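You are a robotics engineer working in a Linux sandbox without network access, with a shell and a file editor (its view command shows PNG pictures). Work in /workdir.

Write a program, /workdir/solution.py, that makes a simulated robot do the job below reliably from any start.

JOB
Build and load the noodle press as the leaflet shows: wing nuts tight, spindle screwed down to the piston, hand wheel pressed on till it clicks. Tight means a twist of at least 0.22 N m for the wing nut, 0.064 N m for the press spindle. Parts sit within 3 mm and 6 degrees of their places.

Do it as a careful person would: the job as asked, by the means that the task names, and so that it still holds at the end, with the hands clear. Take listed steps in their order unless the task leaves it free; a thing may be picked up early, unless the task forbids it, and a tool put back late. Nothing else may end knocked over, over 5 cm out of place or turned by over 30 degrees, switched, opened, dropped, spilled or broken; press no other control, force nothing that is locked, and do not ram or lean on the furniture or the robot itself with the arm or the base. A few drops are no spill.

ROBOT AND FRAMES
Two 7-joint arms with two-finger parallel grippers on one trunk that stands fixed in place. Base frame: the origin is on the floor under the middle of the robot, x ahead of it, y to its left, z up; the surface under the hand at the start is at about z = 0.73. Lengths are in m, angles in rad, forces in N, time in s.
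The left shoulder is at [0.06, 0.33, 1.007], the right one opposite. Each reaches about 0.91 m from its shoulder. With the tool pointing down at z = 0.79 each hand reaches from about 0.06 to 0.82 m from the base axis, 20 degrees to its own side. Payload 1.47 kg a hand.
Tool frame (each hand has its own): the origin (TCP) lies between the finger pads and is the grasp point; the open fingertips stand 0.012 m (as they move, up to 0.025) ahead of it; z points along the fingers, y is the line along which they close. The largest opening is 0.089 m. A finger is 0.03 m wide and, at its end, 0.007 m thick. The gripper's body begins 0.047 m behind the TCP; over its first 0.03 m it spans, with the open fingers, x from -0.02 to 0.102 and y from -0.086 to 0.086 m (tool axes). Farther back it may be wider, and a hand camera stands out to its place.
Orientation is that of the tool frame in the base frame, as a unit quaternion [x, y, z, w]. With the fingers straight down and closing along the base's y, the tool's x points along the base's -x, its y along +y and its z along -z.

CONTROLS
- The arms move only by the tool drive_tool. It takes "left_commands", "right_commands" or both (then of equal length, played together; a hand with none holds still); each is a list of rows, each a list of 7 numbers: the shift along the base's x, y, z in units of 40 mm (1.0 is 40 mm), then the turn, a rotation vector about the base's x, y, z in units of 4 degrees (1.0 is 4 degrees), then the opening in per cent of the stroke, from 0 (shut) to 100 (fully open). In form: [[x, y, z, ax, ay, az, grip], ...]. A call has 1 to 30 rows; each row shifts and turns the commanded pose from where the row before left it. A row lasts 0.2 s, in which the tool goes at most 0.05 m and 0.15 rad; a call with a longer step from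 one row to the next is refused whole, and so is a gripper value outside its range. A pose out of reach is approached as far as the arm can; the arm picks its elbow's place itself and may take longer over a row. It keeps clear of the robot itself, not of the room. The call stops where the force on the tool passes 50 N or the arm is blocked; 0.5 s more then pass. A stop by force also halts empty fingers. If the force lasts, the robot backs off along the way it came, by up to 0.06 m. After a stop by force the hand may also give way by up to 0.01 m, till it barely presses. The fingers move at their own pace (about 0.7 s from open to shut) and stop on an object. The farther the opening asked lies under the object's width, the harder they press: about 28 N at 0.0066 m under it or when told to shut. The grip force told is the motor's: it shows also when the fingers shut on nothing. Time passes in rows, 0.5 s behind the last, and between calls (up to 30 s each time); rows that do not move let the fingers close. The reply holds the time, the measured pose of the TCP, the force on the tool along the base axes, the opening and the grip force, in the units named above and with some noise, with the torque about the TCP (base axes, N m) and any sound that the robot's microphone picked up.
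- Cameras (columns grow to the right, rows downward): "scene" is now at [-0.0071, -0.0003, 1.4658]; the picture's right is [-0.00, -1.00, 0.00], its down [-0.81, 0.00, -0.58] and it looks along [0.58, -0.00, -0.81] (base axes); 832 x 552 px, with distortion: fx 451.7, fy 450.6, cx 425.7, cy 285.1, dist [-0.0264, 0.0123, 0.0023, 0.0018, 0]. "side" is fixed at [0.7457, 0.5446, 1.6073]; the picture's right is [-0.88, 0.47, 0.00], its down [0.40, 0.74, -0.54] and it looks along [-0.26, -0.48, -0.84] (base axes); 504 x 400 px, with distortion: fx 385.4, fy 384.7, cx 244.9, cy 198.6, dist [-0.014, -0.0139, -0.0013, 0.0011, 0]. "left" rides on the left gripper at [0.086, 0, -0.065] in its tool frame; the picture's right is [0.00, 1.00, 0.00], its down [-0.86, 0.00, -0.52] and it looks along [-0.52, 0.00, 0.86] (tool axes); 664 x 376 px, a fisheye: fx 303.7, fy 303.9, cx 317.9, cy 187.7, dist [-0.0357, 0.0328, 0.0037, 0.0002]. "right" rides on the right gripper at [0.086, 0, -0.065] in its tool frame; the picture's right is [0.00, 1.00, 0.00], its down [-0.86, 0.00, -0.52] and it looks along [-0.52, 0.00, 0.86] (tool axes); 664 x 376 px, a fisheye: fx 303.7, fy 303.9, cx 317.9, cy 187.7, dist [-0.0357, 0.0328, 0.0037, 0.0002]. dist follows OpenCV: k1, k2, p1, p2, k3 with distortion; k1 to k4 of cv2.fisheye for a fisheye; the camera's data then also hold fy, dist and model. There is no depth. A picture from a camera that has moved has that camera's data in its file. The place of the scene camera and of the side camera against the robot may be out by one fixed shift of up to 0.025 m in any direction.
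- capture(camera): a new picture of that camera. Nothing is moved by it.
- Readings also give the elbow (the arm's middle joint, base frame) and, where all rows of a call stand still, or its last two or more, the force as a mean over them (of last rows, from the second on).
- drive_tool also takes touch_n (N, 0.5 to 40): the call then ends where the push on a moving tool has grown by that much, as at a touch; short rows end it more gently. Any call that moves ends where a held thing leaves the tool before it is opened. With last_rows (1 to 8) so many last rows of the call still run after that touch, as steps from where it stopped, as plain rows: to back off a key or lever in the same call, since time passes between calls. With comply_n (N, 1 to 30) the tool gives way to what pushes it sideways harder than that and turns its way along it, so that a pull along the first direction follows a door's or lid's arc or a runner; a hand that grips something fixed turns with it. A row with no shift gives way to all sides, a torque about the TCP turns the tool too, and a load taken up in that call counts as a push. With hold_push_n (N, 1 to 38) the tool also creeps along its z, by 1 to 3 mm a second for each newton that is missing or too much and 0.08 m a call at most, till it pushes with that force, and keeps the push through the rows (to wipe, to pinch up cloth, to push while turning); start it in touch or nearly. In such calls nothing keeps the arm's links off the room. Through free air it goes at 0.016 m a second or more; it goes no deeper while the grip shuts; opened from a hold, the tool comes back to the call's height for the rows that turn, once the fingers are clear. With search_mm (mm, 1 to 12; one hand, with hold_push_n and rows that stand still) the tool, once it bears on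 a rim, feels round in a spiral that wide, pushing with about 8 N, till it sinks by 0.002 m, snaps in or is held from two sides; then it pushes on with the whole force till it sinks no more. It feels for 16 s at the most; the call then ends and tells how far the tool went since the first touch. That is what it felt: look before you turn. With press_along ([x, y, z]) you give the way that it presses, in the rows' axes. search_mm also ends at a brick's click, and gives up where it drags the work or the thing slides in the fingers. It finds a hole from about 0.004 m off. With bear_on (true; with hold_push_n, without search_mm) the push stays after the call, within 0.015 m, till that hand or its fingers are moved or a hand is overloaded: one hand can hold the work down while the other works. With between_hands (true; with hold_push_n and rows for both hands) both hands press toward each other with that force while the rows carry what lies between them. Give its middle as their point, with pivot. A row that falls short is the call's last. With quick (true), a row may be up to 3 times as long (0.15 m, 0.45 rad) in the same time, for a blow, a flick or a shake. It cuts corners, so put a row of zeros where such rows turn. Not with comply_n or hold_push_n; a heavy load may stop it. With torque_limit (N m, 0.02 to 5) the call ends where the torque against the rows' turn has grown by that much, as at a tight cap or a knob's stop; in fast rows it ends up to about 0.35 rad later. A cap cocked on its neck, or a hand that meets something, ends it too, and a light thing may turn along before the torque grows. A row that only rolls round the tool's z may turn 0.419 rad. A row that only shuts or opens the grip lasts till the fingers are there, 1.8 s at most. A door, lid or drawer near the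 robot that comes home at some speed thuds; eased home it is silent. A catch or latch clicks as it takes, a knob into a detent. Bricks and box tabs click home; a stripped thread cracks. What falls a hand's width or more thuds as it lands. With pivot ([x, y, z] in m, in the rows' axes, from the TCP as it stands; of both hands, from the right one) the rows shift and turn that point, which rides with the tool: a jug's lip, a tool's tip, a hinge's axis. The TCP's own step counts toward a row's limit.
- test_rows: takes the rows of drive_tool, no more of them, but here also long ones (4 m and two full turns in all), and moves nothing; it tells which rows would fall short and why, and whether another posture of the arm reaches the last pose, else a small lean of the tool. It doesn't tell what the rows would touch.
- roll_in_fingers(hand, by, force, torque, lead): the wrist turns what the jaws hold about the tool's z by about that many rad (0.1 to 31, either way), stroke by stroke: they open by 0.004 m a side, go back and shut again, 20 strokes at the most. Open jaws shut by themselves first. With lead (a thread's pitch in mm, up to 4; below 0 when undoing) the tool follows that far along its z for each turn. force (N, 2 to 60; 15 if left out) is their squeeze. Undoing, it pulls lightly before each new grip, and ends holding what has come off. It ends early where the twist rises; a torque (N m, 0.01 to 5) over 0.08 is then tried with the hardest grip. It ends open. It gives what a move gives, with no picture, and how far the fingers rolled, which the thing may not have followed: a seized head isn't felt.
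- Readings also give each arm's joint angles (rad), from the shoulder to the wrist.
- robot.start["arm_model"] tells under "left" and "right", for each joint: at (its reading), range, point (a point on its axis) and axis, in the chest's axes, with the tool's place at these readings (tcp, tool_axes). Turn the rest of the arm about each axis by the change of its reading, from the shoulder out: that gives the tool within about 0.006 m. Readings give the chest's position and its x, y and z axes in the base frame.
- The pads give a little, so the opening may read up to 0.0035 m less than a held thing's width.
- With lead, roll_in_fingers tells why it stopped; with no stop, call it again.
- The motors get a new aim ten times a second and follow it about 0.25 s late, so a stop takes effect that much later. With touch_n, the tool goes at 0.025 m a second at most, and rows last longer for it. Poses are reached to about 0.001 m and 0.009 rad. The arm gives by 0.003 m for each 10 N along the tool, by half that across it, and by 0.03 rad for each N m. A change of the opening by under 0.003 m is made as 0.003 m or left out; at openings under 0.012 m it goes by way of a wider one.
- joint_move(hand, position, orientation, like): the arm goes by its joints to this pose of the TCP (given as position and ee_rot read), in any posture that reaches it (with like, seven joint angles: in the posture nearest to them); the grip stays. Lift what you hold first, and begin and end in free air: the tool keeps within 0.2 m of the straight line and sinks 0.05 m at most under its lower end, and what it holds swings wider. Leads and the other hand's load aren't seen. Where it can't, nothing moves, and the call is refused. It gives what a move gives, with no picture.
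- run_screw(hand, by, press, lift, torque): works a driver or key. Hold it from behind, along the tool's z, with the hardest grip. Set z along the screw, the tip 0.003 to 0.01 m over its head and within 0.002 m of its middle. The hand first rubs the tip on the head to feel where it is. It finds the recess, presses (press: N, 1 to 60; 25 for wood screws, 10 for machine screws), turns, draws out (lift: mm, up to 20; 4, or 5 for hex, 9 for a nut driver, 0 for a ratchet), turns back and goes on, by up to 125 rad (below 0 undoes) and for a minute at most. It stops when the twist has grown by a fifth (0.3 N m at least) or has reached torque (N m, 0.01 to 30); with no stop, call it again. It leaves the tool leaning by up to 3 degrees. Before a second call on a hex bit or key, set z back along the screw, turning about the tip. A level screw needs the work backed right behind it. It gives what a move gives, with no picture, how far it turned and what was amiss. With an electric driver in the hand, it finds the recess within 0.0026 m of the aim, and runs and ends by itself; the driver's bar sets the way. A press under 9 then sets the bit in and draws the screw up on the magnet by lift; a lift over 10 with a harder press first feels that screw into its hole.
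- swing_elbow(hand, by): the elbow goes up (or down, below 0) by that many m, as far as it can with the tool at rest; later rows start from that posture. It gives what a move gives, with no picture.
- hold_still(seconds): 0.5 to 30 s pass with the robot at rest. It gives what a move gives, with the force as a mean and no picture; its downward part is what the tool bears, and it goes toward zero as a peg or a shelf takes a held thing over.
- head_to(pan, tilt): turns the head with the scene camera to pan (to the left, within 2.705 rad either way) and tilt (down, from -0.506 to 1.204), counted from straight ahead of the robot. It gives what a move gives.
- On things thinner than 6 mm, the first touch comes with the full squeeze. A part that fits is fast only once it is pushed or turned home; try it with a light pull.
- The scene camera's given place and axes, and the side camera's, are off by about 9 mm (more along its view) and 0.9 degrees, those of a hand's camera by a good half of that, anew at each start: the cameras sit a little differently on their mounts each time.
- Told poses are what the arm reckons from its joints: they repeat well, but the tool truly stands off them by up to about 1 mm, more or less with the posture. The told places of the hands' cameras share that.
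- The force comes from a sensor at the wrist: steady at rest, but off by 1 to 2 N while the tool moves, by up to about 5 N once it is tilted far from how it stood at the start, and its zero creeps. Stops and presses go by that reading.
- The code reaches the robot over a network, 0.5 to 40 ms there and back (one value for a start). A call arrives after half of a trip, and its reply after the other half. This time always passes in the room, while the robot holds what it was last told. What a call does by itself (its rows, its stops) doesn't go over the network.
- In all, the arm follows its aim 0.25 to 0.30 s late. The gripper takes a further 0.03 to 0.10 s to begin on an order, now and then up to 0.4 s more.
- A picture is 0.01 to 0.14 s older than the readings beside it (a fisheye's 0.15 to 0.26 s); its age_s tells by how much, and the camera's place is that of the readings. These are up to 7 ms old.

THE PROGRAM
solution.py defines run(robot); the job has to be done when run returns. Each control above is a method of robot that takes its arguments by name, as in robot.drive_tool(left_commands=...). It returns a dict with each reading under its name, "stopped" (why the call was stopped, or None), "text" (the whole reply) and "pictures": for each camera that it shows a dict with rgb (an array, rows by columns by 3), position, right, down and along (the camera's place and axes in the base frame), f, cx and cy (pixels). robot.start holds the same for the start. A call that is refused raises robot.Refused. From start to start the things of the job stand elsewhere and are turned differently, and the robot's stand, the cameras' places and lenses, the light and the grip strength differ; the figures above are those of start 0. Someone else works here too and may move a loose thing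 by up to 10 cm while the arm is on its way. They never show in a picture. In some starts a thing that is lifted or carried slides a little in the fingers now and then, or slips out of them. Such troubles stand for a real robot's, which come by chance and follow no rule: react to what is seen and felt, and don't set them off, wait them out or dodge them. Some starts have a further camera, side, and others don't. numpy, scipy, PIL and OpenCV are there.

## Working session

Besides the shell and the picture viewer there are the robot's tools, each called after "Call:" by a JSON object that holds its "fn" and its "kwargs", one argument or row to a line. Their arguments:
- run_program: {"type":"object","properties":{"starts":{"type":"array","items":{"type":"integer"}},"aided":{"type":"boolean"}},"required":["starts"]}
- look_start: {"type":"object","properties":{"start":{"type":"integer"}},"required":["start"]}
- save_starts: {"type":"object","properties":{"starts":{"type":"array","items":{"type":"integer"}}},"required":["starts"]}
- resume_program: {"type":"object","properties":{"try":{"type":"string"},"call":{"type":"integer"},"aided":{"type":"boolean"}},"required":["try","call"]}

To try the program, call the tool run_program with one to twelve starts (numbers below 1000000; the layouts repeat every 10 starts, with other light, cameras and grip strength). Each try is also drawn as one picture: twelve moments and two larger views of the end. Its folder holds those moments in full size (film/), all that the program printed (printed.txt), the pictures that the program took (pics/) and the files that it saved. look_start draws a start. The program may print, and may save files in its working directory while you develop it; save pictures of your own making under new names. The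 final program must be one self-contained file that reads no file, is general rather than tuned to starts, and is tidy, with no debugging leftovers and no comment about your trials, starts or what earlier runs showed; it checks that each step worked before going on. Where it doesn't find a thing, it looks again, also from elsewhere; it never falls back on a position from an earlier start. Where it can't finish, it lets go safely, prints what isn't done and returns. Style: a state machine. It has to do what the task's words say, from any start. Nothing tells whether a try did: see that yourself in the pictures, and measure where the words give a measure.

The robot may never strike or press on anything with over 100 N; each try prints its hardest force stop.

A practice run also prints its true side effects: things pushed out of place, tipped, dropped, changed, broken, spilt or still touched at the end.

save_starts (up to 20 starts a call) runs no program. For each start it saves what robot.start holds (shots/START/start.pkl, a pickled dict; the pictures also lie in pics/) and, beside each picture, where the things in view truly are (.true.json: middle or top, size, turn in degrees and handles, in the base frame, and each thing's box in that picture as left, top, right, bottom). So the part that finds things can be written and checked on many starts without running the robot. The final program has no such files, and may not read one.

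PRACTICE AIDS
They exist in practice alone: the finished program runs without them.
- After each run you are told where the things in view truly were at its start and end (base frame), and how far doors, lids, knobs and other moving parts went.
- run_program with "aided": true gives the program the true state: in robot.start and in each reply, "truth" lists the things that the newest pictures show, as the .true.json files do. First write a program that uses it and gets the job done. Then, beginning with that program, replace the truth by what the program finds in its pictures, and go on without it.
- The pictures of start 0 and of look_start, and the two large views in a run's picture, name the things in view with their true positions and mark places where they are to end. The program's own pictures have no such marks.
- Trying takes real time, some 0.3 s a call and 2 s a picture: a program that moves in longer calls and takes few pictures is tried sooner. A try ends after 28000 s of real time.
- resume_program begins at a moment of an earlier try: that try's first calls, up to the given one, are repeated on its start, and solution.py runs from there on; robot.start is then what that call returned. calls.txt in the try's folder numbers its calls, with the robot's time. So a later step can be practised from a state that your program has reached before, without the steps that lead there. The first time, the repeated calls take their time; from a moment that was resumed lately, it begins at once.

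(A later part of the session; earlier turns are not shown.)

```bash
cd /workdir && cat src/50_* src/60_*
```

```text
# ---------------------------------------------------------------- finding things

CHART_STEP = 0.0015
WORK_AREA = ((0.19, 0.96), (-0.54, 0.54))
STANDING, LYING, ANY_WAY = (0, 0), (75, 105), (0, 180)


class Chart:
    """Where the views agree on edges in level planes over an area, and the circles that these edges form."""

    def __init__(self, views, area):
        self.views, self.area = views, area
        self.xs, self.ys = (np.arange(*span, CHART_STEP) for span in area)
        self.planes = {}

    def plane(self, height):
        """Each edge as a complex number: its clearness, at twice the angle of its normal."""
        level = round(height / 0.002)
        if level not in self.planes:
            self.planes[level] = np.vstack([self.strip(self.xs[first:first + 120], level * 0.002)
                                            for first in range(0, len(self.xs), 120)])
        return self.planes[level]

    def strip(self, xs, height):
        points = grid(xs, self.ys, [height]).reshape(len(xs), len(self.ys), 3).astype(np.float32)
        total, weights = 0, 0.05
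        for view in self.views:
            pixels = view.project(points)
            flat = sampled(view.smooth, pixels)
            dx, dy = (cv2.Sobel(flat, cv2.CV_32F, *order, scale=1 / 8) for order in ((0, 1), (1, 0)))
            xx, xy, yy = (np.einsum("ijk,ijk->ij", a, b) for a, b in ((dx, dx), (dx, dy), (dy, dy)))
            noise = (0.025 * (flat.sum(2) / 3 + 40)) ** 2
            weight = view.covers(pixels) * view.nearness(points, 0.25)
            total, weights = total + weight * (xx - yy + 2j * xy) / (xx + yy + 3 * noise), weights + weight
        return total / weights

    def circles(self, tube, floor, count):
        """The likeliest places of the tube's top face."""
        plane = self.plane(floor + tube.high)
        span = int(tube.outer / CHART_STEP) + 3
        offsets = (np.arange(-span, span + 1)[:, None] + 1j * np.arange(-span, span + 1)) * CHART_STEP
        band = sum(np.exp(-0.5 * ((abs(offsets) - r) / (0.5 * CHART_STEP)) ** 2) for r in (tube.outer, tube.inner) if r)
        kernel = band / band.sum() * np.exp(2j * np.angle(offsets))
        response = sum(cv2.filter2D(part(plane), -1, part(kernel)) for part in (np.real, np.imag))
        peaks = np.argwhere(response == cv2.dilate(response, np.ones((9, 9))))
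        peaks = peaks[np.argsort(-response[tuple(peaks.T)])[:count]]
        return [np.array([self.xs[i], self.ys[j], floor]) for i, j in peaks]

    def headings(self, shape, place):
        """The shape with its first solid at the place, turned so that its top edges fit best."""
        poses = [standing(*place, yaw) @ frame(-shape.solids[0].centre) for yaw in np.arange(0, 360, 1.0)]
        edges = shape.fixed_edges[(shape.fixed_edges[:, 5] == 0) & (abs(shape.fixed_edges[:, 2] - EYE) < 0.003)]
        plane = self.plane(place[2] + EYE)

        def likeness(pose):
            i, j = np.round((carry(pose, edges[:, :3])[:, :2] - (self.xs[0], self.ys[0])) / CHART_STEP).astype(int).T
            tangents = edges[:, 3:] @ pose[:2, :3].T @ (1, 1j)
            return -np.real(plane[i.clip(0, len(self.xs) - 1), j.clip(0, len(self.ys) - 1)] * tangents.conj() ** 2).sum()

        return max(poses, key=likeness)


def best_views(views, thing, count=6):
    points = thing.skin[::17]
    seeing = [view for view in views if view.covers(view.project(points)).mean() > 0.15]
    return sorted(seeing, key=lambda view: np.linalg.norm(view.eye - thing.middle))[:count]


def colour_match(thing, views, others=()):
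    """How well the thing's main colour is shown where it is thought to be, from 0 to 1."""
    shape, colour = thing.shape, thing.shape.solids[0].colour
    points = thing.skin[shape.colours == colour]
    points = points[::1 + len(points) // 400]
    shown = []
    for view in views:
        pixels = view.project(points)
        seen = view.covers(pixels)
        for blocker in (thing, *others):
            seen[seen] = ~blocker.shape.hides(blocker.pose, points[seen], view.eye)
        shown.extend(view.tint(sampled(view.smooth, pixels)[seen]))
    return float(likeness(np.median(shown, 0), colour)) if len(shown) > 5 else 0.0


def lines(ring, cup, view):
    """Whether the view shows the ring's colour rather than the cup's where the ring should lie in it."""
    points = ring.skin[ring.shape.skin[:, 2] > ring.shape.high[2] - 0.0005]
    pixels = view.project(points)
    tints = view.tint(sampled(view.smooth, pixels)[view.covers(pixels) & ~cup.shape.hides(cup.pose, points, view.eye)])
    own, other = (likeness(tints, thing.shape.solids[0].colour) for thing in (ring, cup))
    return len(tints) > 10 and (own > other).mean() > 0.38


class Tinge:
    """Where the views show one colour that the known things do not account for."""

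    def __init__(self, views, colour, known):
        def alike(solid):
            return likeness(np.array(TINTS[solid.colour][0]), colour) > 0.1

        self.views = views
        self.maps = [as_bytes(likeness(view.tint(view.smooth), colour) * open_sky, open_sky)
                     for view in views for open_sky in [view.open_sky * (1 - view.outline(known, alike))]]

    def at(self, points):
        points, total = np.float32(points), np.tile(np.float32((0, 0.03)), (len(points), 1))
        for view, shown in zip(self.views, self.maps):
            total += view.nearness(points, 0.3)[:, None] * sampled(shown, view.project(points)) / 255
        return (total[:, 0] / total[:, 1]) ** 2

    def spots(self, area, count):
        """The middles of the clearest small patches of the colour."""
        axes = [np.arange(*span, 0.004) for span in area] + [TABLE + np.array([0.01, 0.025, 0.04])]
        points = grid(*axes).reshape(*map(len, axes), 3)
        tinge = self.at(points.reshape(-1, 3)).reshape(points.shape[:3])
        contrast = cv2.GaussianBlur(tinge, (0, 0), 1.5) - 1.5 * cv2.GaussianBlur(tinge, (0, 0), 8)
        best = contrast.max(2)
        peaks = 1 + np.argwhere((best == cv2.dilate(best, np.ones((11, 11))))[1:-1, 1:-1])
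        return [points[i, j, 0] for i, j in peaks[np.argsort(-best[tuple(peaks.T)])[:count]]]

    def pose_near(self, shape, spot, tilts):
        """The pose near the spot, tilted about so far, in which the shape is filled with the colour and the air around it is not."""
        span, step, upright = shape.radius + 0.03, 0.002, tilts == STANDING
        axes = [np.arange(c - span, c + span, step) for c in spot[:2]] + [np.arange(TABLE - step, TABLE + 0.08, step)]
        volume = self.at(grid(*axes)).reshape(*map(len, axes))
        inside, around = (RANDOM.permutation(points)[:80] - shape.middle for points in (shape.skin, shape.halo))
        probes, signs = np.vstack([0.85 * inside, around]), np.r_[np.ones(len(inside)), -0.6 * np.ones(len(around))]
        free = np.array([0, 0, 1.0]) if upright else np.ones(3)
        turns = Rotation.from_euler("ZYZ", RANDOM.uniform((0, tilts[0], 0), (360, tilts[1], 360), (4000, 3)), degrees=True)
        places = spot + shape.radius / 3 * noise(4000, 3)
        for spread in (0.005, 0.003, 0.002, 0.001, 0.0):
            points = np.float32(probes) @ np.float32(turns.inv().as_matrix())
            resting = TABLE - points[:, :len(inside), 2].min(1) / 0.85
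            places[:, 2] = TABLE + shape.middle[2] if upright else np.maximum(places[:, 2], resting)
            points += (places - [axis[0] for axis in axes])[:, None]
            cells = [(points[..., k] / step + 0.5).astype(np.int16).clip(0, len(axes[k]) - 1) for k in range(3)]
            scores = volume[tuple(cells)] @ signs
            leaders = np.argsort(-scores)[:60]
            kin = np.repeat(leaders, 25)
            turns = Rotation.from_rotvec(spread / shape.radius * 1.5 * free * noise(len(kin), 3)) * turns[kin]
            places = places[kin] + spread * noise(len(kin), 3)
        return frame(places[0], turns[0].as_matrix()) @ frame(-shape.middle)


def fitted(thing, views, known, reach, freedoms=None, least_colour=0.0):
    """The thing at the pose near its own that the views bear out best, with a score for edges and colour together."""
    if freedoms is None:
        freedoms = FREE if tilt_of(thing.pose) > 5 or thing.kind == "spindle" else SLIDING if thing.shape.round else ON_TABLE
    others = [other for other in known if other is not thing and other.kind != "leaflet"]
    views = best_views(views, thing)
    if not views:
        return replace(thing, score=0.0)
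    pose, score = fit(thing.shape, thing.pose, views, freedoms, reach, [(other.shape, other.pose) for other in others])
    moved = replace(thing, pose=pose)
    moved.score = score * np.clip(2 * colour_match(moved, views, others), least_colour, 1) ** 0.5
    return moved


def tracked(thing, views, known, reach, freedoms=None):
    """As fitted, for a thing that is known to be about there: the hand's shadow may have changed its colour."""
    return fitted(thing, views, known, reach, freedoms, least_colour=0.6)


def plausible(thing, known):
    """Whether the thing would rest steadily, without sharing its room with the table or with a known thing."""
    skin = thing.skin
    near = [other for other in known if np.linalg.norm(other.middle - thing.middle) < other.shape.radius + thing.shape.radius]
    borne = np.any([skin[:, 2] < TABLE + 0.0035] + [other.holds(skin, 0.0035) for other in near], 0)
    if not borne.any() or skin[:, 2].min() < TABLE - 0.004:
        return False
    steady = cv2.pointPolygonTest(cv2.convexHull(np.float32(skin[borne, :2])), skin[:, :2].mean(0), True) > -0.005
    return steady and not any(o.holds(skin, -0.0015).mean() > 0.04 or o.holds(skin, 0.001).mean() > 0.4 for o in near)


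def by_rims(kind, chart, known):
    """Upright candidates, from the circles of their top faces."""
    shape = SHAPES[kind]
    floors = [TABLE, TABLE + RIB] if kind == "seal" else [TABLE]
    places = [place for floor in floors for place in chart.circles(shape.solids[0], floor, 14 if kind == "base" else 9)]
    poses = [frame(place) if shape.round else chart.headings(shape, place) for place in places]
    return [fitted(Thing(kind, pose), chart.views, known, 0.003) for pose in poses]


def tipped(thing, views, known):
    """The best of the poses that are found by tipping a lying thing about either of its ends."""
    for height, angle in 2 * list(itertools.product((0.8, 0.3), (-0.7, -0.4, -0.15, 0.15, 0.4, 0.7))):
        level = np.cross(UP, thing.pose[:3, 2]) + 0.05 * noise(3)
        hinge = frame(carry(thing.pose, height * thing.shape.high[2] * UP))
        pose = twisted(hinge, np.r_[0, 0, 0, angle * level / np.linalg.norm(level)]) @ np.linalg.inv(hinge) @ thing.pose
        other = fitted(replace(thing, pose=pose), views, known, 0.005, FREE)
        thing = max(thing, other, key=lambda thing: thing.score + 0.1 * plausible(thing, known))
    return thing


def by_colour(kind, chart, known, tilts):
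    """Candidates from patches of the thing's colour."""
    shape, views, upright = SHAPES[kind], chart.views, tilts == STANDING
    tinge = Tinge(views, shape.solids[0].colour, known)
    found = [fitted(Thing(kind, tinge.pose_near(shape, spot, tilts)), views, known, 0.005, None if upright else FREE)
             for spot in tinge.spots(chart.area, 8)]
    return found if upright else [tipped(thing, views, known) for thing in sorted(found, key=lambda thing: -thing.score)[:3]]


def find(kind, count, chart, known):
    """Up to so many things of the kind in the chart's area, besides the known ones."""
    ways = [by_rims, *(functools.partial(by_colour, tilts=tilts) for tilts in (STANDING, LYING, ANY_WAY))]
    found = []
    for way in ways[{"wing nut": 1, "dough": 1, "spindle": 2}.get(kind, 0):]:
        for thing in sorted(way(kind, chart, known) if len(found) < count else [], key=lambda thing: -thing.score):
            if len(found) < count and thing.score > sure(kind) and plausible(thing, known + found):
                found.append(thing)
    return found


def sure(kind):
    """The score from which a thing counts as seen."""
    return {"dough": 0.25, "wing nut": 0.25, "spindle": 0.30}.get(kind, 0.36)


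def find_clutter(views, known):
    """Points on the edges of things that are not part of the job: no view shows them empty, most show an edge."""
    maps = []
    for view in views:
        tint = view.tint(view.smooth)
        bare = np.maximum(likeness(tint, "table"), likeness(tint, "side table")) > 0.15
        empty = np.maximum(cv2.erode(bare.astype(np.uint8), np.ones((5, 5))), view.outline(known))
        edged = view.tensor[..., 0] + view.tensor[..., 2] > 4 * view.tensor[..., 3]
        maps.append(np.dstack([empty, edged, np.ones_like(empty)]) * view.open_sky[..., None])
    found = []
    for height in TABLE + np.arange(0.008, 0.14, 0.004):
        points = np.float32(grid(spaced(0.28, 0.92, 0.004), spaced(-0.62, 0.62, 0.004), [height]))
        votes = np.zeros((len(points), 2), np.float32)
        for view, shown in zip(views, maps):
            if len(points):
                shown = sampled(shown, view.project(points))
                points, votes = points[shown[:, 0] < 0.5], (votes + shown[:, 1:])[shown[:, 0] < 0.5]
        found.append(points[(votes[:, 1] > 3.5) & (votes[:, 0] > 0.85 * votes[:, 1])])
    return np.vstack(found)


# ---------------------------------------------------------------- the arms

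SHOULDER = np.array([0.06, 0.33, 1.007])
UPPER_ARM, FOREARM = 0.298, 0.351
ARM_SPAN, FULL_SPAN = 0.640, 0.645
WRIST_RANGE = np.radians(155)


class Trouble(Exception):
    """Something did not go as planned; the job takes stock and tries again."""


def pointing(position, heading, lean=0.0, roll=0.0):
    """A tool pose: the camera toward the heading, the gripper leaning toward the camera and rolled sideways."""
    return frame(position) @ turn("ZYX", heading, lean, 180 + roll)


def plumb(position, tool):
    """A tool pose that points straight down and closes along the same line as the given one."""
    return standing(*position, yaw_of(tool)) @ turn("y", 180)


def line(start, goal, step, turn_step=0.12):
    """The poses along the shortest way from the start to the goal, the start left out."""
    twist = np.r_[goal[:3, 3] - start[:3, 3], Rotation.from_matrix(goal[:3, :3] @ start[:3, :3].T).as_rotvec()]
    count = int(max(np.linalg.norm(twist[:3]) / step, np.linalg.norm(twist[3:]) / turn_step)) + 1
    return [twisted(start, twist * (k + 1) / count) for k in range(count)]


class Arm:
    def __init__(self, robot, name, side):
        self.robot, self.name, self.side = robot, name, side
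        self.shoulder = SHOULDER * (1, side, 1)
        self.opening, self.sounds = FULL_OPENING, ""
        self.read(robot.start)
        self.aim = self.pose
        picture = robot.start["pictures"][name]
        self.mount = frame((picture["position"] - self.pose[:3, 3]) @ camera_axes(picture))

    def read(self, reply):
        self.reply = reply
        self.pose = frame(reply[f"{self.name}_position"], Rotation.from_quat(reply[f"{self.name}_ee_rot"]).as_matrix())
        self.width = reply[f"{self.name}_width"]
        self.squeeze = reply[f"{self.name}_finger_force"]
        self.force = np.array(reply.get(f"{self.name}_mean force", reply[f"{self.name}_contact_force"]))
        self.torque = np.array(reply[f"{self.name}_torque"])
        self.joints, self.elbow = reply[f"{self.name}_joint angles"], reply[f"{self.name}_elbow"]
        self.sounds += "".join(line for line in reply["text"].splitlines() if "heard" in line)

    @property
    def wrist_roll(self):
        return np.degrees(self.posture(self.aim)[6])

    @property
    def drift(self):
        """How far the arm has left its plain posture as it worked: by an elbow that went sideways or a wrist that flipped."""
        return max(abs(self.joints[2]), abs(self.joints[4]) - 1.2, np.pi * (self.joints[5] < 0))

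    def grips(self, grasp):
        return abs(self.width - (grasp.shut or grasp.width)) < 0.004 and self.squeeze > 1.2

    def wrist(self, tools):
        """Where the wrist's middle stands for these tool poses: it sits off the tool's axis, toward the shoulder."""
        along = tools[..., :3, 2]
        flange = tools[..., :3, 3] - 0.247 * along
        inward = self.shoulder - flange
        inward = inward - (inward * along).sum(-1, keepdims=True) * along
        return flange + 0.076 * inward / np.linalg.norm(inward, axis=-1, keepdims=True)

    def stretch(self, tools):
        return np.linalg.norm(self.wrist(tools) - self.shoulder, axis=-1)

    def bend(self, tools):
        """How well the tool, on its swing from straight down, stays out of line with the forearm: there the wrist may flip."""
        away, along = self.wrist(tools) - self.shoulder, tools[..., :3, 2]
        span, ahead = np.linalg.norm(away, axis=-1), away[..., :2] @ (1, 1j)
        dip = np.arccos(np.clip((span ** 2 + FOREARM ** 2 - UPPER_ARM ** 2) / (2 * span * FOREARM), -1, 1)) - np.arcsin(away[..., 2] / span)
        level = along[..., :2] @ (1, 1j) * np.abs(ahead) / ahead
        return np.hypot(np.maximum(-level.real * np.sin(dip) - along[..., 2] * np.cos(dip), 0), level.imag)

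    def bearing(self, tools):
        away = tools[..., :3, 3] - 0.247 * tools[..., :3, 2] - self.shoulder
        return np.arctan2(away[..., 1], away[..., 0])

    def posture(self, tools):
        """Tool poses as position, swing away from straight down and roll of the wrist."""
        along = tools[..., :3, 2]
        axis = np.cross(-UP, along)
        sine = np.linalg.norm(axis, axis=-1, keepdims=True) + 1e-12
        swing = axis / sine * np.arctan2(sine, -along[..., 2:])
        level = Rotation.from_rotvec(-swing).apply(np.array(tools[..., :3, 0]))
        roll = wrapped(np.arctan2(level[..., 1], level[..., 0]) - self.bearing(tools), 2 * np.pi)
        return np.concatenate([tools[..., :3, 3], swing, roll[..., None]], -1)

    def tool_in(self, posture):
        swung = frame(posture[:3], Rotation.from_rotvec(posture[3:6]).as_matrix())
        return swung @ pointing((0, 0, 0), np.degrees(posture[6] + self.bearing(swung @ turn("x", 180))))

    def drawn_in(self, tool):
        """The pose, brought toward the shoulder as far as it takes to be in reach."""
        away = (self.wrist(tool) - self.shoulder) * (1, 1, 0)
        return shifted(tool, -1.1 * max(self.stretch(tool) - ARM_SPAN, 0) * away / np.linalg.norm(away))

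    def sweep(self, start, goal):
        """The poses from the start to the goal on a way that never winds the wrist past its end."""
        first, last = self.posture(start), self.posture(goal)
        if gap(start, self.aim) < 0.3 and np.trace(start[:3, :3].T @ self.aim[:3, :3]) > 2.99:
            first[6] = self.side * self.joints[6] + wrapped(first[6] - self.side * self.joints[6], 2 * np.pi)
        change = last - first
        turning = np.linalg.norm(change[3:6]) + abs(change[6] + self.bearing(goal) - self.bearing(start))
        count = int(max(np.linalg.norm(change[:3]) / 0.035, turning / 0.125)) + 1
        return [self.drawn_in(self.tool_in(first + change * k / count)) for k in range(1, count)] + [goal]

    def rows(self, poses):
        steps = zip([self.aim, *poses], poses)
        grip = float(np.clip(100 * self.opening / FULL_OPENING, 0, 100))
        return [[*((b[:3, 3] - a[:3, 3]) / 0.04).tolist(),
                 *(Rotation.from_matrix(b[:3, :3] @ a[:3, :3].T).as_rotvec(degrees=True) / 4).tolist(), grip] for a, b in steps]

    def drive(self, poses, **options):
        """Goes through the poses, a row for each; tells why the arm stopped on the way, if it did."""
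        for first in range(0, len(poses), 30):
            batch = poses[first:first + 30]
            self.read(self.robot.drive_tool(**{f"{self.name}_commands": self.rows(batch)}, **options))
            self.aim = batch[-1]
            if self.reply["stopped"] or gap(self.aim, self.pose) > 0.012:
                self.aim = self.pose
                return self.reply["stopped"] or "the arm fell short"
        return None

    def follow(self, poses):
        """Goes through the poses in free air and comes to rest."""
        dense = [pose for a, b in zip([self.aim, *poses], poses) for pose in line(a, b, 0.045, 0.14)]
        stopped = self.drive(dense + poses[-1:] * 3)
        if stopped:
            raise Trouble(stopped)
        self.aim = line(self.aim, self.pose, np.inf, np.inf)[0] if gap(self.aim, self.pose) > 0.003 else self.eased()

    def eased(self):
        """The aim, moved part of the way to the reading: the joints' coarse steps average out, a lasting offset does not."""
        turn_off = Rotation.from_matrix(self.pose[:3, :3] @ self.aim[:3, :3].T).as_rotvec()
        return twisted(self.aim, 0.35 * np.r_[self.pose[:3, 3] - self.aim[:3, 3], turn_off])

    def move(self, goal, step=0.015):
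        self.follow(line(self.aim, goal, step, 0.08))

    def feel(self, goal, step, push=3.5):
        """Goes toward the goal until the tool touches something; tells whether it did."""
        stopped = self.drive(line(self.aim, goal, step, 0.03) + [goal], touch_n=push)
        if stopped and "force on the tool" not in stopped:
            raise Trouble(stopped)
        return bool(stopped)

    def with_roll(self, tool, degrees):
        """The pose, turned about the tool's axis till the wrist's roll is that many degrees."""
        return tool @ turn("z", np.degrees(self.posture(tool)[6]) - degrees)

    def roll(self, degrees, pace, advance=0.0, **options):
        """Turns the tool about its own axis and moves it along it; tells why it stopped early, if it did."""
        shares = (*spaced(0, 1, pace / abs(degrees))[1:], 1, 1)
        return self.drive([self.aim @ frame(share * advance * UP) @ turn("z", share * degrees) for share in shares], **options)

    def lift_elbow(self):
        self.read(self.robot.swing_elbow(hand=self.name, by=0.4))

    def straighten_out(self, goal):
        """Goes by the joints to a pose in free air near the shoulder, and into the plain posture."""
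        like = np.array([-self.side * self.bearing(goal), -0.6, 0, 2.2, 0, 1.55, self.side * self.posture(goal)[6]])
        self.read(self.robot.joint_move(hand=self.name, position=goal[:3, 3].tolist(), like=like.tolist(),
                                        orientation=Rotation.from_matrix(goal[:3, :3]).as_quat().tolist()))
        self.aim = self.pose

    def resting_twist(self):
        """The torque about the upright, as the mean of a few readings at rest."""
        twists = [self.torque[2]]
        for _ in range(2):
            self.drive([self.aim])
            twists.append(self.torque[2])
        return np.mean(twists)

    def set_opening(self, opening):
        self.opening = min(opening, FULL_OPENING)
        self.drive([self.aim] * 3)

    def look(self):
        picture = self.robot.capture(camera=self.name)["pictures"][self.name]
        return View(picture, self.pose, self.width, self.mount)
```

```bash
cd /workdir && cat src/70_* src/80_*
```

```text
# ---------------------------------------------------------------- grasps

@dataclass(frozen=True)
class Patch:
    """Where the pads may press on a part: a rectangle across the closing line, in the part's frame turned by the yaw.
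    The pads must cover the least height of it; from the side, the fingertips reach past it by the depth.
    A soft part has an opening of its own to shut to."""
    width: float
    zs: tuple
    xs: tuple = (0.0, 0.0)
    y: float = 0.0
    yaw: float = 0.0
    roll: float = 0.0
    cost: float = 0.0
    least: float = 0.0045
    depth: float = 0.008
    shut: float = 0.0
    rough: bool = False


@dataclass(frozen=True, eq=False)
class Grasp:
    """The tool's pose in the part's frame. A rough grasp will do to move the part, but not to fit it."""
    pose: np.ndarray
    width: float
    cost: float
    shut: float = 0.0
    rough: bool = False
    by_wall: bool = False


def bar_patches(nearest):
    return [Patch(0.021, (0.001, EYE), (x - 0.014, x + 0.014), roll=roll, cost=5 * abs(x), least=least, rough=bool(roll))
            for middle in (nearest, 0.063) for x in (-middle, middle) for roll, least in ((0, 0.005), (-11, 0.003), (11, 0.003))]


REVERSIBLE = ("short pillar", "long pillar", "barrel", "dough", "piston", "seal", "yoke")
FITTED_FROM_ABOVE = ("wing nut", "spindle", "wheel")
DIE_PATCHES = [Patch(0.052, (0.0135, 0.024)), Patch(0.041, (0.0, 0.011), cost=1.0, rough=True)]
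PATCHES = {
    "bowl": [Patch(0.006, (0.014, 0.029), y=side * 0.0405, roll=-side * 12) for side in SIDES] + [Patch(0.079, (0.003, 0.016), cost=1.0, rough=True)],
    "sieve": [Patch(0.059, (0.005, 0.038))],
    "short pillar": [Patch(0.0246, (0.015, 0.050))],
    "long pillar": [Patch(0.0246, (0.030, 0.070))],
    "yoke": bar_patches(0.047),
    "bridge": [*bar_patches(0.034), Patch(0.032, (0.0125, 0.020), yaw=90, least=0.0035, rough=True),
               *[Patch(0.032, (0.002, 0.020), roll=roll, cost=abs(roll) / 25, least=0.008, rough=True) for roll in (-20, 0, 20)]],
    "brass die": DIE_PATCHES,
    "copper die": DIE_PATCHES,
    "black die": DIE_PATCHES,
    "seal": [Patch(0.040, (-0.006, 0.004), yaw=90, least=0.007, shut=0.017, rough=True)],
    "barrel": [Patch(0.040, (0.015, 0.050))],
    "dough": [Patch(0.032, (0.025, 0.046), shut=0.0272)],
    "piston": [Patch(0.033, (0.004, 0.024))],
    "wing nut": [Patch(0.018, (0.0015, 0.010), least=0.003),
                 *[Patch(0.041, (0.009, 0.021), yaw=yaw, cost=0.5, depth=0.004, rough=True) for yaw in (80, 90, 100)]],
    "spindle": [Patch(0.028, (0.052, 0.064)), Patch(0.012, (0.010, 0.048), cost=1.0, rough=True)],
    "wheel": [Patch(0.058, (0.002, 0.013))],
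}

# The seal keeps its shape only when taken by its wall, one finger inside it, whose corners then bear on the ring.
WALL_WIDTH = 0.0112
WALL_GRASP = Grasp(pointing((0, 0.020 - WALL_WIDTH / 2, 0.0015 + fingertip(WALL_WIDTH)), 0), WALL_WIDTH, 1.0, by_wall=True)


def covered_height(patch, tips):
    """How much of the patch the pads cover with the fingertips at this pose: its mean height, on the worse side."""
    xs, zs = spaced(*patch.xs, 0.002), spaced(*patch.zs, 0.0005)
    local = carry(np.linalg.inv(tips), grid(patch.y + patch.width / 2 * np.array(SIDES), xs, zs)[:, [1, 0, 2]])
    covered = (np.abs(local[:, 0]) < 0.0145) & (local[:, 2] < -PAD_SETBACK) & (local[:, 2] > -0.03)
    return np.ptp(patch.zs) * covered.reshape(2, -1).mean(1).min()


@functools.cache
def grasps(kind, fallen):
    """All the ways to hold a part, the surest first. The more of a patch the pads cover, the surer the hold."""
    found, itself = [WALL_GRASP] * (kind == "seal"), Obstacles(SHAPES[kind].skin)
    widest = 180 if fallen else 112.5 if SHAPES[kind].round else 52.5
    leans = np.arange(-widest, widest + 1, 7.5)
    for patch in PATCHES[kind]:
        tall = np.ptp(patch.zs) > 0.025
        for lean, aside, height in itertools.product(leans, [0] if tall else [0, -0.007, 0.007, -0.011, 0.011],
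                                                     np.arange(*patch.zs, 0.006 if tall else 0.002)):
            deeper = min(patch.depth, 0.4 * patch.width) * (55 < abs(lean) < 125)
            tips = pointing((np.mean(patch.xs), patch.y, height), 0, lean, patch.roll) @ frame((aside, 0, deeper))
            pose = turn("z", patch.yaw) @ tips @ frame((0, 0, -fingertip(patch.width)))
            covered = covered_height(patch, tips)
            if covered > patch.least and itself.room(pose[None], patch.width + 0.005).min() > 0.0005:
                rough = patch.rough or (kind in FITTED_FROM_ABOVE and (lean, aside) != (0, 0))
                found.append(Grasp(pose, patch.width, patch.cost + 3 * np.exp(-covered / 0.007) + 25 * abs(aside), patch.shut, rough))
    return sorted(found, key=lambda grasp: grasp.cost)


def alike_poses(kind, pose):
    """The poses in which the part looks the same as in this one."""
    shape, poses = SHAPES[kind], [pose]
    if kind in REVERSIBLE and tilt_of(pose) > 45:
        poses.append(pose @ frame(shape.high[2] * UP) @ turn("x", 180))
    if shape.round and tilt_of(pose) > 5:
        poses = [pose @ turn("z", np.degrees(np.arctan2(pose[2, 1], pose[2, 0]))) for pose in poses]
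    return np.array([pose @ turn("z", yaw) for pose in poses for yaw in range(0, 360, 15 if shape.round else 180)])


# ---------------------------------------------------------------- room to move

ROOMY = 0.025
HOVER = 0.07
GROUND = 0.0012
CRUISING_HEIGHT = TABLE + 0.125


class Obstacles:
    """Points on everything that the hand must keep clear of."""

    def __init__(self, points):
        self.points = points

    def around(self, place, radius=0.25):
        return Obstacles(self.points[(np.abs(self.points - place).max(1) < radius) | (self.points[:, 2] > TABLE + 0.15)])

    def sparse(self):
        cells = np.floor(self.points / 0.012).astype(int) @ (1, 1000, 1000000)
        return Obstacles(self.points[np.unique(cells, return_index=True)[1]])

    def distances(self, shape, poses, most=ROOMY):
        """For each pose of the shape and each of its solids: how far it is at least from the nearest point."""
        local = (self.points - poses[:, None, :3, 3]) @ poses[:, :3, :3]
        close = np.ones(local.shape[:2], bool)
        for axis in range(3):
            close &= (local[..., axis] > shape.low[axis] - most) & (local[..., axis] < shape.high[axis] + most)
        least, local, counts = np.full((len(poses), len(shape.solids)), most), local[close], close.sum(1)
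        if len(local):
            distances = np.column_stack([solid.distance(local) for solid in shape.solids])
            least[counts > 0] = np.minimum.reduceat(distances, (np.cumsum(counts) - counts)[counts > 0]).clip(max=most)
        return least

    def room(self, tools, opening, most=ROOMY):
        """For each tool pose: the room around the fingers, and that around the rest of the hand."""
        distances = self.distances(hand_shape(round(1000 * opening)), tools, most)
        return np.column_stack([distances[:, FINGERS].min(1), np.delete(distances, FINGERS, 1).min(1)])

    def passable(self, tools, opening):
        """A quick test that rules out the tool poses in which the hand is plainly in the way."""
        rooms = np.minimum(self.sparse.room(tools, opening, 0.005), ground_room(tools, opening) - (GROUND, 0.004))
        return (rooms > (0, 0.004)).all(1)

    def forearm_room(self, arm, tool):
        wrist, tall = arm.wrist(tool), self.sparse.points[self.sparse.points[:, 2] > TABLE + 0.06]
        joints = np.array([carry(tool, (0, 0, -0.2)), carry(tool, (0, 0, -0.26)),
                           *(wrist + share * (arm.shoulder - wrist) for share in (0, 0.1, 0.2, 0.3, 0.4))])
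        return min(np.sqrt(((tall[:, None] - joints) ** 2).sum(2).min(initial=1)), joints[:, 2].min() - TABLE) - 0.06


def ground_room(tools, opening):
    """For each tool pose: how high the fingers and the rest of the hand stand over the table."""
    vertices = [solid.vertices for solid in hand_shape(round(1000 * opening)).solids]
    lowest = np.column_stack([(tools[:, 2, :3] @ corners.T).min(1) for corners in vertices]) + tools[:, 2, 3:] - TABLE
    return np.column_stack([lowest[:, FINGERS].min(1), np.delete(lowest, FINGERS, 1).min(1)])


def tightness(fingers, body):
    """The cost of so little room around the hand."""
    if fingers < 0.001 or body < 0.004:
        return np.inf
    return 0.6 * max(1 - fingers / 0.005, 0) ** 2 + 2.5 * max(1 - body / 0.02, 0) ** 2


def strain(arm, tools):
    """The cost of these tool poses for the arm."""
    postures, stretch = arm.posture(tools), arm.stretch(tools)
    swing, roll = np.degrees(np.linalg.norm(postures[:, 3:6], axis=1)), np.abs(postures[:, 6])
    outward = ((tools[:, :3, 3] - arm.shoulder) * tools[:, :3, 2])[:, :2].sum(1)
    across = np.maximum(-arm.side * tools[:, 1, 3], 0)
    cost = (across + 0.4 * (swing / 45) ** 2 + 1.5 * np.maximum(1 - (ARM_SPAN - stretch) / 0.03, 0) ** 2
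            + 0.2 * (roll / WRIST_RANGE) ** 4 + 2 * np.maximum(-outward, 0) + 2 * np.maximum(0.35 - stretch, 0)
            + 2.5 * np.maximum(1 - arm.bend(tools) / 0.5, 0))
    return np.where((stretch < ARM_SPAN) & (stretch > 0.22) & (roll < WRIST_RANGE) & (swing < 80), cost, np.inf)


@dataclass
class Stance:
    """How the hand takes or leaves a part: the part's pose, how wide the fingers stand and how far the part is let fall."""
    cost: float
    part: np.ndarray = None
    opening: float = 0.0
    drop: float = 0.0


@dataclass
class Plan:
    arm: Arm
    thing: Thing
    grasp: Grasp
    take: Stance
    leave: Stance
    seat: "Seat"

    @property
    def cost(self):
        return self.grasp.cost + self.take.cost + self.leave.cost


@dataclass
class Seat:
    """Where a part is to go: the poses it may have there, the height at which it first meets what receives it,
    and how far it may be let slide down the rest of the way. From a seat that is not final it is taken again."""
    poses: np.ndarray
    mouth: float
    slide: float = 0.0
    final: bool = True
    on_press: bool = True


def backed_off(tool, distance):
    return tool @ frame((0, 0, -distance))


class Planner:
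    """Chooses the arm and the grasp with which one thing is taken from where it is and left at a seat."""

    def __init__(self, thing, others, clutter):
        self.thing = thing
        self.others = Obstacles(np.vstack([other.skin for other in others]))
        self.near = self.others.around(thing.middle)
        self.itself = Obstacles(thing.skin)
        self.clutter = Obstacles(clutter).around(thing.middle)
        self.poses = alike_poses(thing.kind, thing.pose)
        self.fallen = thing.kind not in REVERSIBLE and tilt_of(thing.pose) > (100 if thing.shape.round else 45)
        for stand in others:
            if (thing.kind, stand.kind) == ("seal", "stand") and tilt_of(thing.pose) < 5 and thing.middle[2] > TABLE + RIB:
                # Shut across its rib, the fingers would pull the seal off balance.
                self.poses = np.array([standing(*thing.pose[:3, 3], yaw_of(stand.pose) + yaw) for yaw in (0, 180)])
        self.taking = functools.cache(self.taking)

    def cost_to_take(self, arm, tool, width, opening):
        way = np.array([backed_off(tool, distance) for distance in (0, 0.02, 0.045, HOVER)])
        if arm.stretch(way).max() > FULL_SPAN:
            return np.inf
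        fingers, body = np.vstack([self.near.room(way, opening), self.near.room(way[:1], width),
                                   self.itself.room(way, opening) + (0.001, 0.008)]).min(0)
        unknown = self.clutter.room(way[:1], opening).min()
        return tightness(fingers, min(body, self.near.forearm_room(arm, tool))) + 2 * np.clip(1 - unknown / 0.008, 0, 1)

    def taking(self, arm, grasp):
        tools = self.poses @ grasp.pose
        costs, best = strain(arm, tools), Stance(np.inf)
        order = np.argsort(costs)[:np.isfinite(costs).sum()]
        for k in order[self.near.passable(tools[order], grasp.width)]:
            for spare in (0.011,) if grasp.by_wall else (0.022, 0.012):
                cost, opening = costs[k] + 30 * (0.022 - spare), min(grasp.width + spare, FULL_OPENING)
                if cost < best.cost - 0.05:
                    cost += self.cost_to_take(arm, tools[k], grasp.width, opening)
                    best = min(best, Stance(cost, self.poses[k], opening), key=lambda stance: stance.cost)
        return best

    @staticmethod
    def cost_to_leave(near, arm, tool, width, opening, rise):
        down = np.array([shifted(tool, height * UP) for height in spaced(0, rise, 0.025)])
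        away = np.array([backed_off(tool, distance) for distance in (0, 0.02, 0.05)])
        if arm.stretch(away).max() > FULL_SPAN:
            return np.inf
        fingers, body = np.vstack([near.room(down, width), near.room(away, opening)]).min(0)
        return tightness(fingers, min(body, near.forearm_room(arm, tool)))

    def leaving(self, arm, grasp, seat, near, budget):
        tools, best = seat.poses @ grasp.pose, Stance(budget)
        rise = seat.mouth - seat.poses[0, 2, 3] + 0.03
        costs = np.maximum(strain(arm, tools), strain(arm, frame(rise * UP) @ tools))
        opening = min(grasp.width + 0.009, FULL_OPENING)
        drops = np.array([drop for drop in DROPS if drop <= seat.slide])
        order = np.argsort(costs)[:(costs < budget).sum()]
        for k in order[near.passable(frame(drops[-1] * UP) @ tools[order], grasp.width)][:8]:
            raised = np.array([shifted(tools[k], drop * UP) for drop in drops])
            clear = near.passable(raised, grasp.width) if costs[k] < best.cost - 0.05 else []
            for drop, tool in list(zip(drops[clear], raised[clear]))[:3]:
                cost = costs[k] + 30 * drop
                if cost < best.cost - 0.05:
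                    cost += self.cost_to_leave(near, arm, tool, grasp.width, opening, rise - drop)
                    best = min(best, Stance(cost, seat.poses[k], opening, drop), key=lambda stance: stance.cost)
        return best

    def plan(self, arms, seat, shunned=(), limit=7.0):
        """The cheapest plan under the limit, or None. Shunned are the pairs of an arm and a grasp that have failed."""
        near, best = self.others.around(seat.poses[0, :3, 3] + 0.05 * UP), None
        usable = [grasp for grasp in grasps(self.thing.kind, self.fallen) if not (grasp.rough and seat.final)]
        if not usable:
            return None
        held = np.array([grasp.pose for grasp in usable])
        options = []
        for arm in arms:
            taking, leaving = (strain(arm, (poses @ held[:, None]).reshape(-1, 4, 4)).reshape(len(held), -1).min(1)
                               for poses in (self.poses, seat.poses))
            options += [(grasp.cost + a + b, b, arm, grasp) for grasp, a, b in zip(usable, taking, leaving)]
        for least, leaving, arm, grasp in sorted(options, key=lambda option: option[0]):
            if least >= limit:
                break
            take = self.taking(arm, grasp)
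            if grasp.cost + take.cost + leaving >= limit or (arm, grasp) in shunned:
                continue
            leave = self.leaving(arm, grasp, seat, near, limit - grasp.cost - take.cost)
            if leave.part is not None:
                best = Plan(arm, self.thing, grasp, take, leave, seat)
                limit = 0.9 * best.cost - 0.1
        return best


DROPS = (0.0, 0.003, 0.006, 0.010, 0.014, 0.018, 0.022, 0.026, 0.030, 0.035, 0.040, 0.050, 0.060)


def route(arm, start, goal, obstacles, opening, load=None):
    """The lowest way from one tool pose to another that leaves room around the hand and its load (shape, pose in hand)."""
    def room(tools):
        tools = np.array(tools)
        carried = obstacles.sparse.distances(load[0], tools @ load[1]).min() if load else ROOMY
        return min(obstacles.sparse.room(tools, opening).min(), ground_room(tools, opening).min(), carried,
                   *(obstacles.forearm_room(arm, tool) for tool in tools))

    wanted, best = min(0.022, room([start, goal]) - 0.002), (-np.inf, None)
    lowest = 0.0 if gap(start, goal) < 0.05 else CRUISING_HEIGHT
    for height in [lowest, *np.arange(CRUISING_HEIGHT + 0.035, 1.1, 0.035)]:
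        ends = [arm.drawn_in(shifted(pose, (height - pose[2, 3]) * UP)) if height > pose[2, 3] else pose for pose in (start, goal)]
        poses = line(start, ends[0], 0.03) + ends[:1] + arm.sweep(*ends) + ends[1:] + line(ends[1], goal, 0.03)
        least = room([pose for a, b in zip([start, *poses], poses) for pose in line(a, b, 0.02, 0.1)])
        if least >= wanted:
            return poses
        best = max(best, (least, poses), key=lambda option: option[0])
    if best[0] < min(wanted, 0.006):
        raise Trouble("there is no free way for the hand")
    return best[1]


# ---------------------------------------------------------------- the leaflet's steps

@dataclass(frozen=True)
class Step:
    """One part to put in place. In the frame of the part that receives it: its place, and the height of the mouth.
    It may be let slide so far, and be aimed by so much play toward the press's axis.
    A part with a catch stops that high over its place and is screwed or pressed from there.
    The push is that with which it feels for the mouth."""
    kind: str
    receiver: str
    place: tuple
    mouth: float
    slide: float = 0.0
    play: float = 0.0
    catch: float = 0.0
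    push: float = 3.5


def leaflet_steps():
    tip, yoke = ROD_TOP + 0.003, PLATE + 0.050
    bridge = yoke + EYE + 0.070

    def on_rods(kind, z, **more):
        return [Step(kind, "base", (side * ROD_X, ROD_Y, z), tip, **more) for side in SIDES]

    return [Step("bowl", "base", (0, ROD_Y, PLATE), RING_TOP),
            Step("copper die", "base", (-DIE_X, DIE_Y, PLATE), RING_TOP),
            Step("black die", "base", (DIE_X, DIE_Y, PLATE), RING_TOP),
            Step("sieve", "bowl", (0, 0, 0.005), 0.012, play=0.003),
            *on_rods("short pillar", PLATE, slide=0.06),
            Step("yoke", "base", (0, ROD_Y, yoke), tip, slide=0.01),
            Step("brass die", "yoke", (0, 0, 0), EYE, slide=0.003, play=0.0004),
            Step("seal", "brass die", (0, 0, 0.012), 0.024, slide=0.014, play=0.0004),
            Step("barrel", "brass die", (0, 0, 0.016), 0.024, play=0.0004),
            Step("dough", "barrel", (0, 0, -0.012), 0.050, slide=0.04, play=0.0004),
            Step("piston", "barrel", (0, 0, 0.036), 0.050, slide=0.01, play=0.0004),
            *on_rods("long pillar", yoke + EYE, slide=0.02),
            Step("bridge", "base", (0, ROD_Y, bridge), tip),
            *on_rods("wing nut", bridge + EYE, catch=0.008),
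            Step("spindle", "bridge", (0, 0, -0.006), 0.020, catch=0.008),
            Step("wheel", "spindle", (0, 0, 0.064), 0.075, catch=0.004, push=8.0)]


@dataclass(frozen=True)
class Thread:
    """How a part is screwed home. In degrees: the whole turn, that of a stroke and that of a row. The height of the
    fingertips over the part's place, and the opening that clears it. The twists at which it bears and is tight."""
    whole: float
    stroke: float
    pace: float
    tips: float
    clear: float
    bearing: float
    tight: float


THREADS = {"wing nut": Thread(2100, 180, 22, 0.0035, 0.056, 0.15, 0.42),
           "spindle": Thread(1400, 270, 12, 0.0510, 0.044, 0.09, 0.16)}
```

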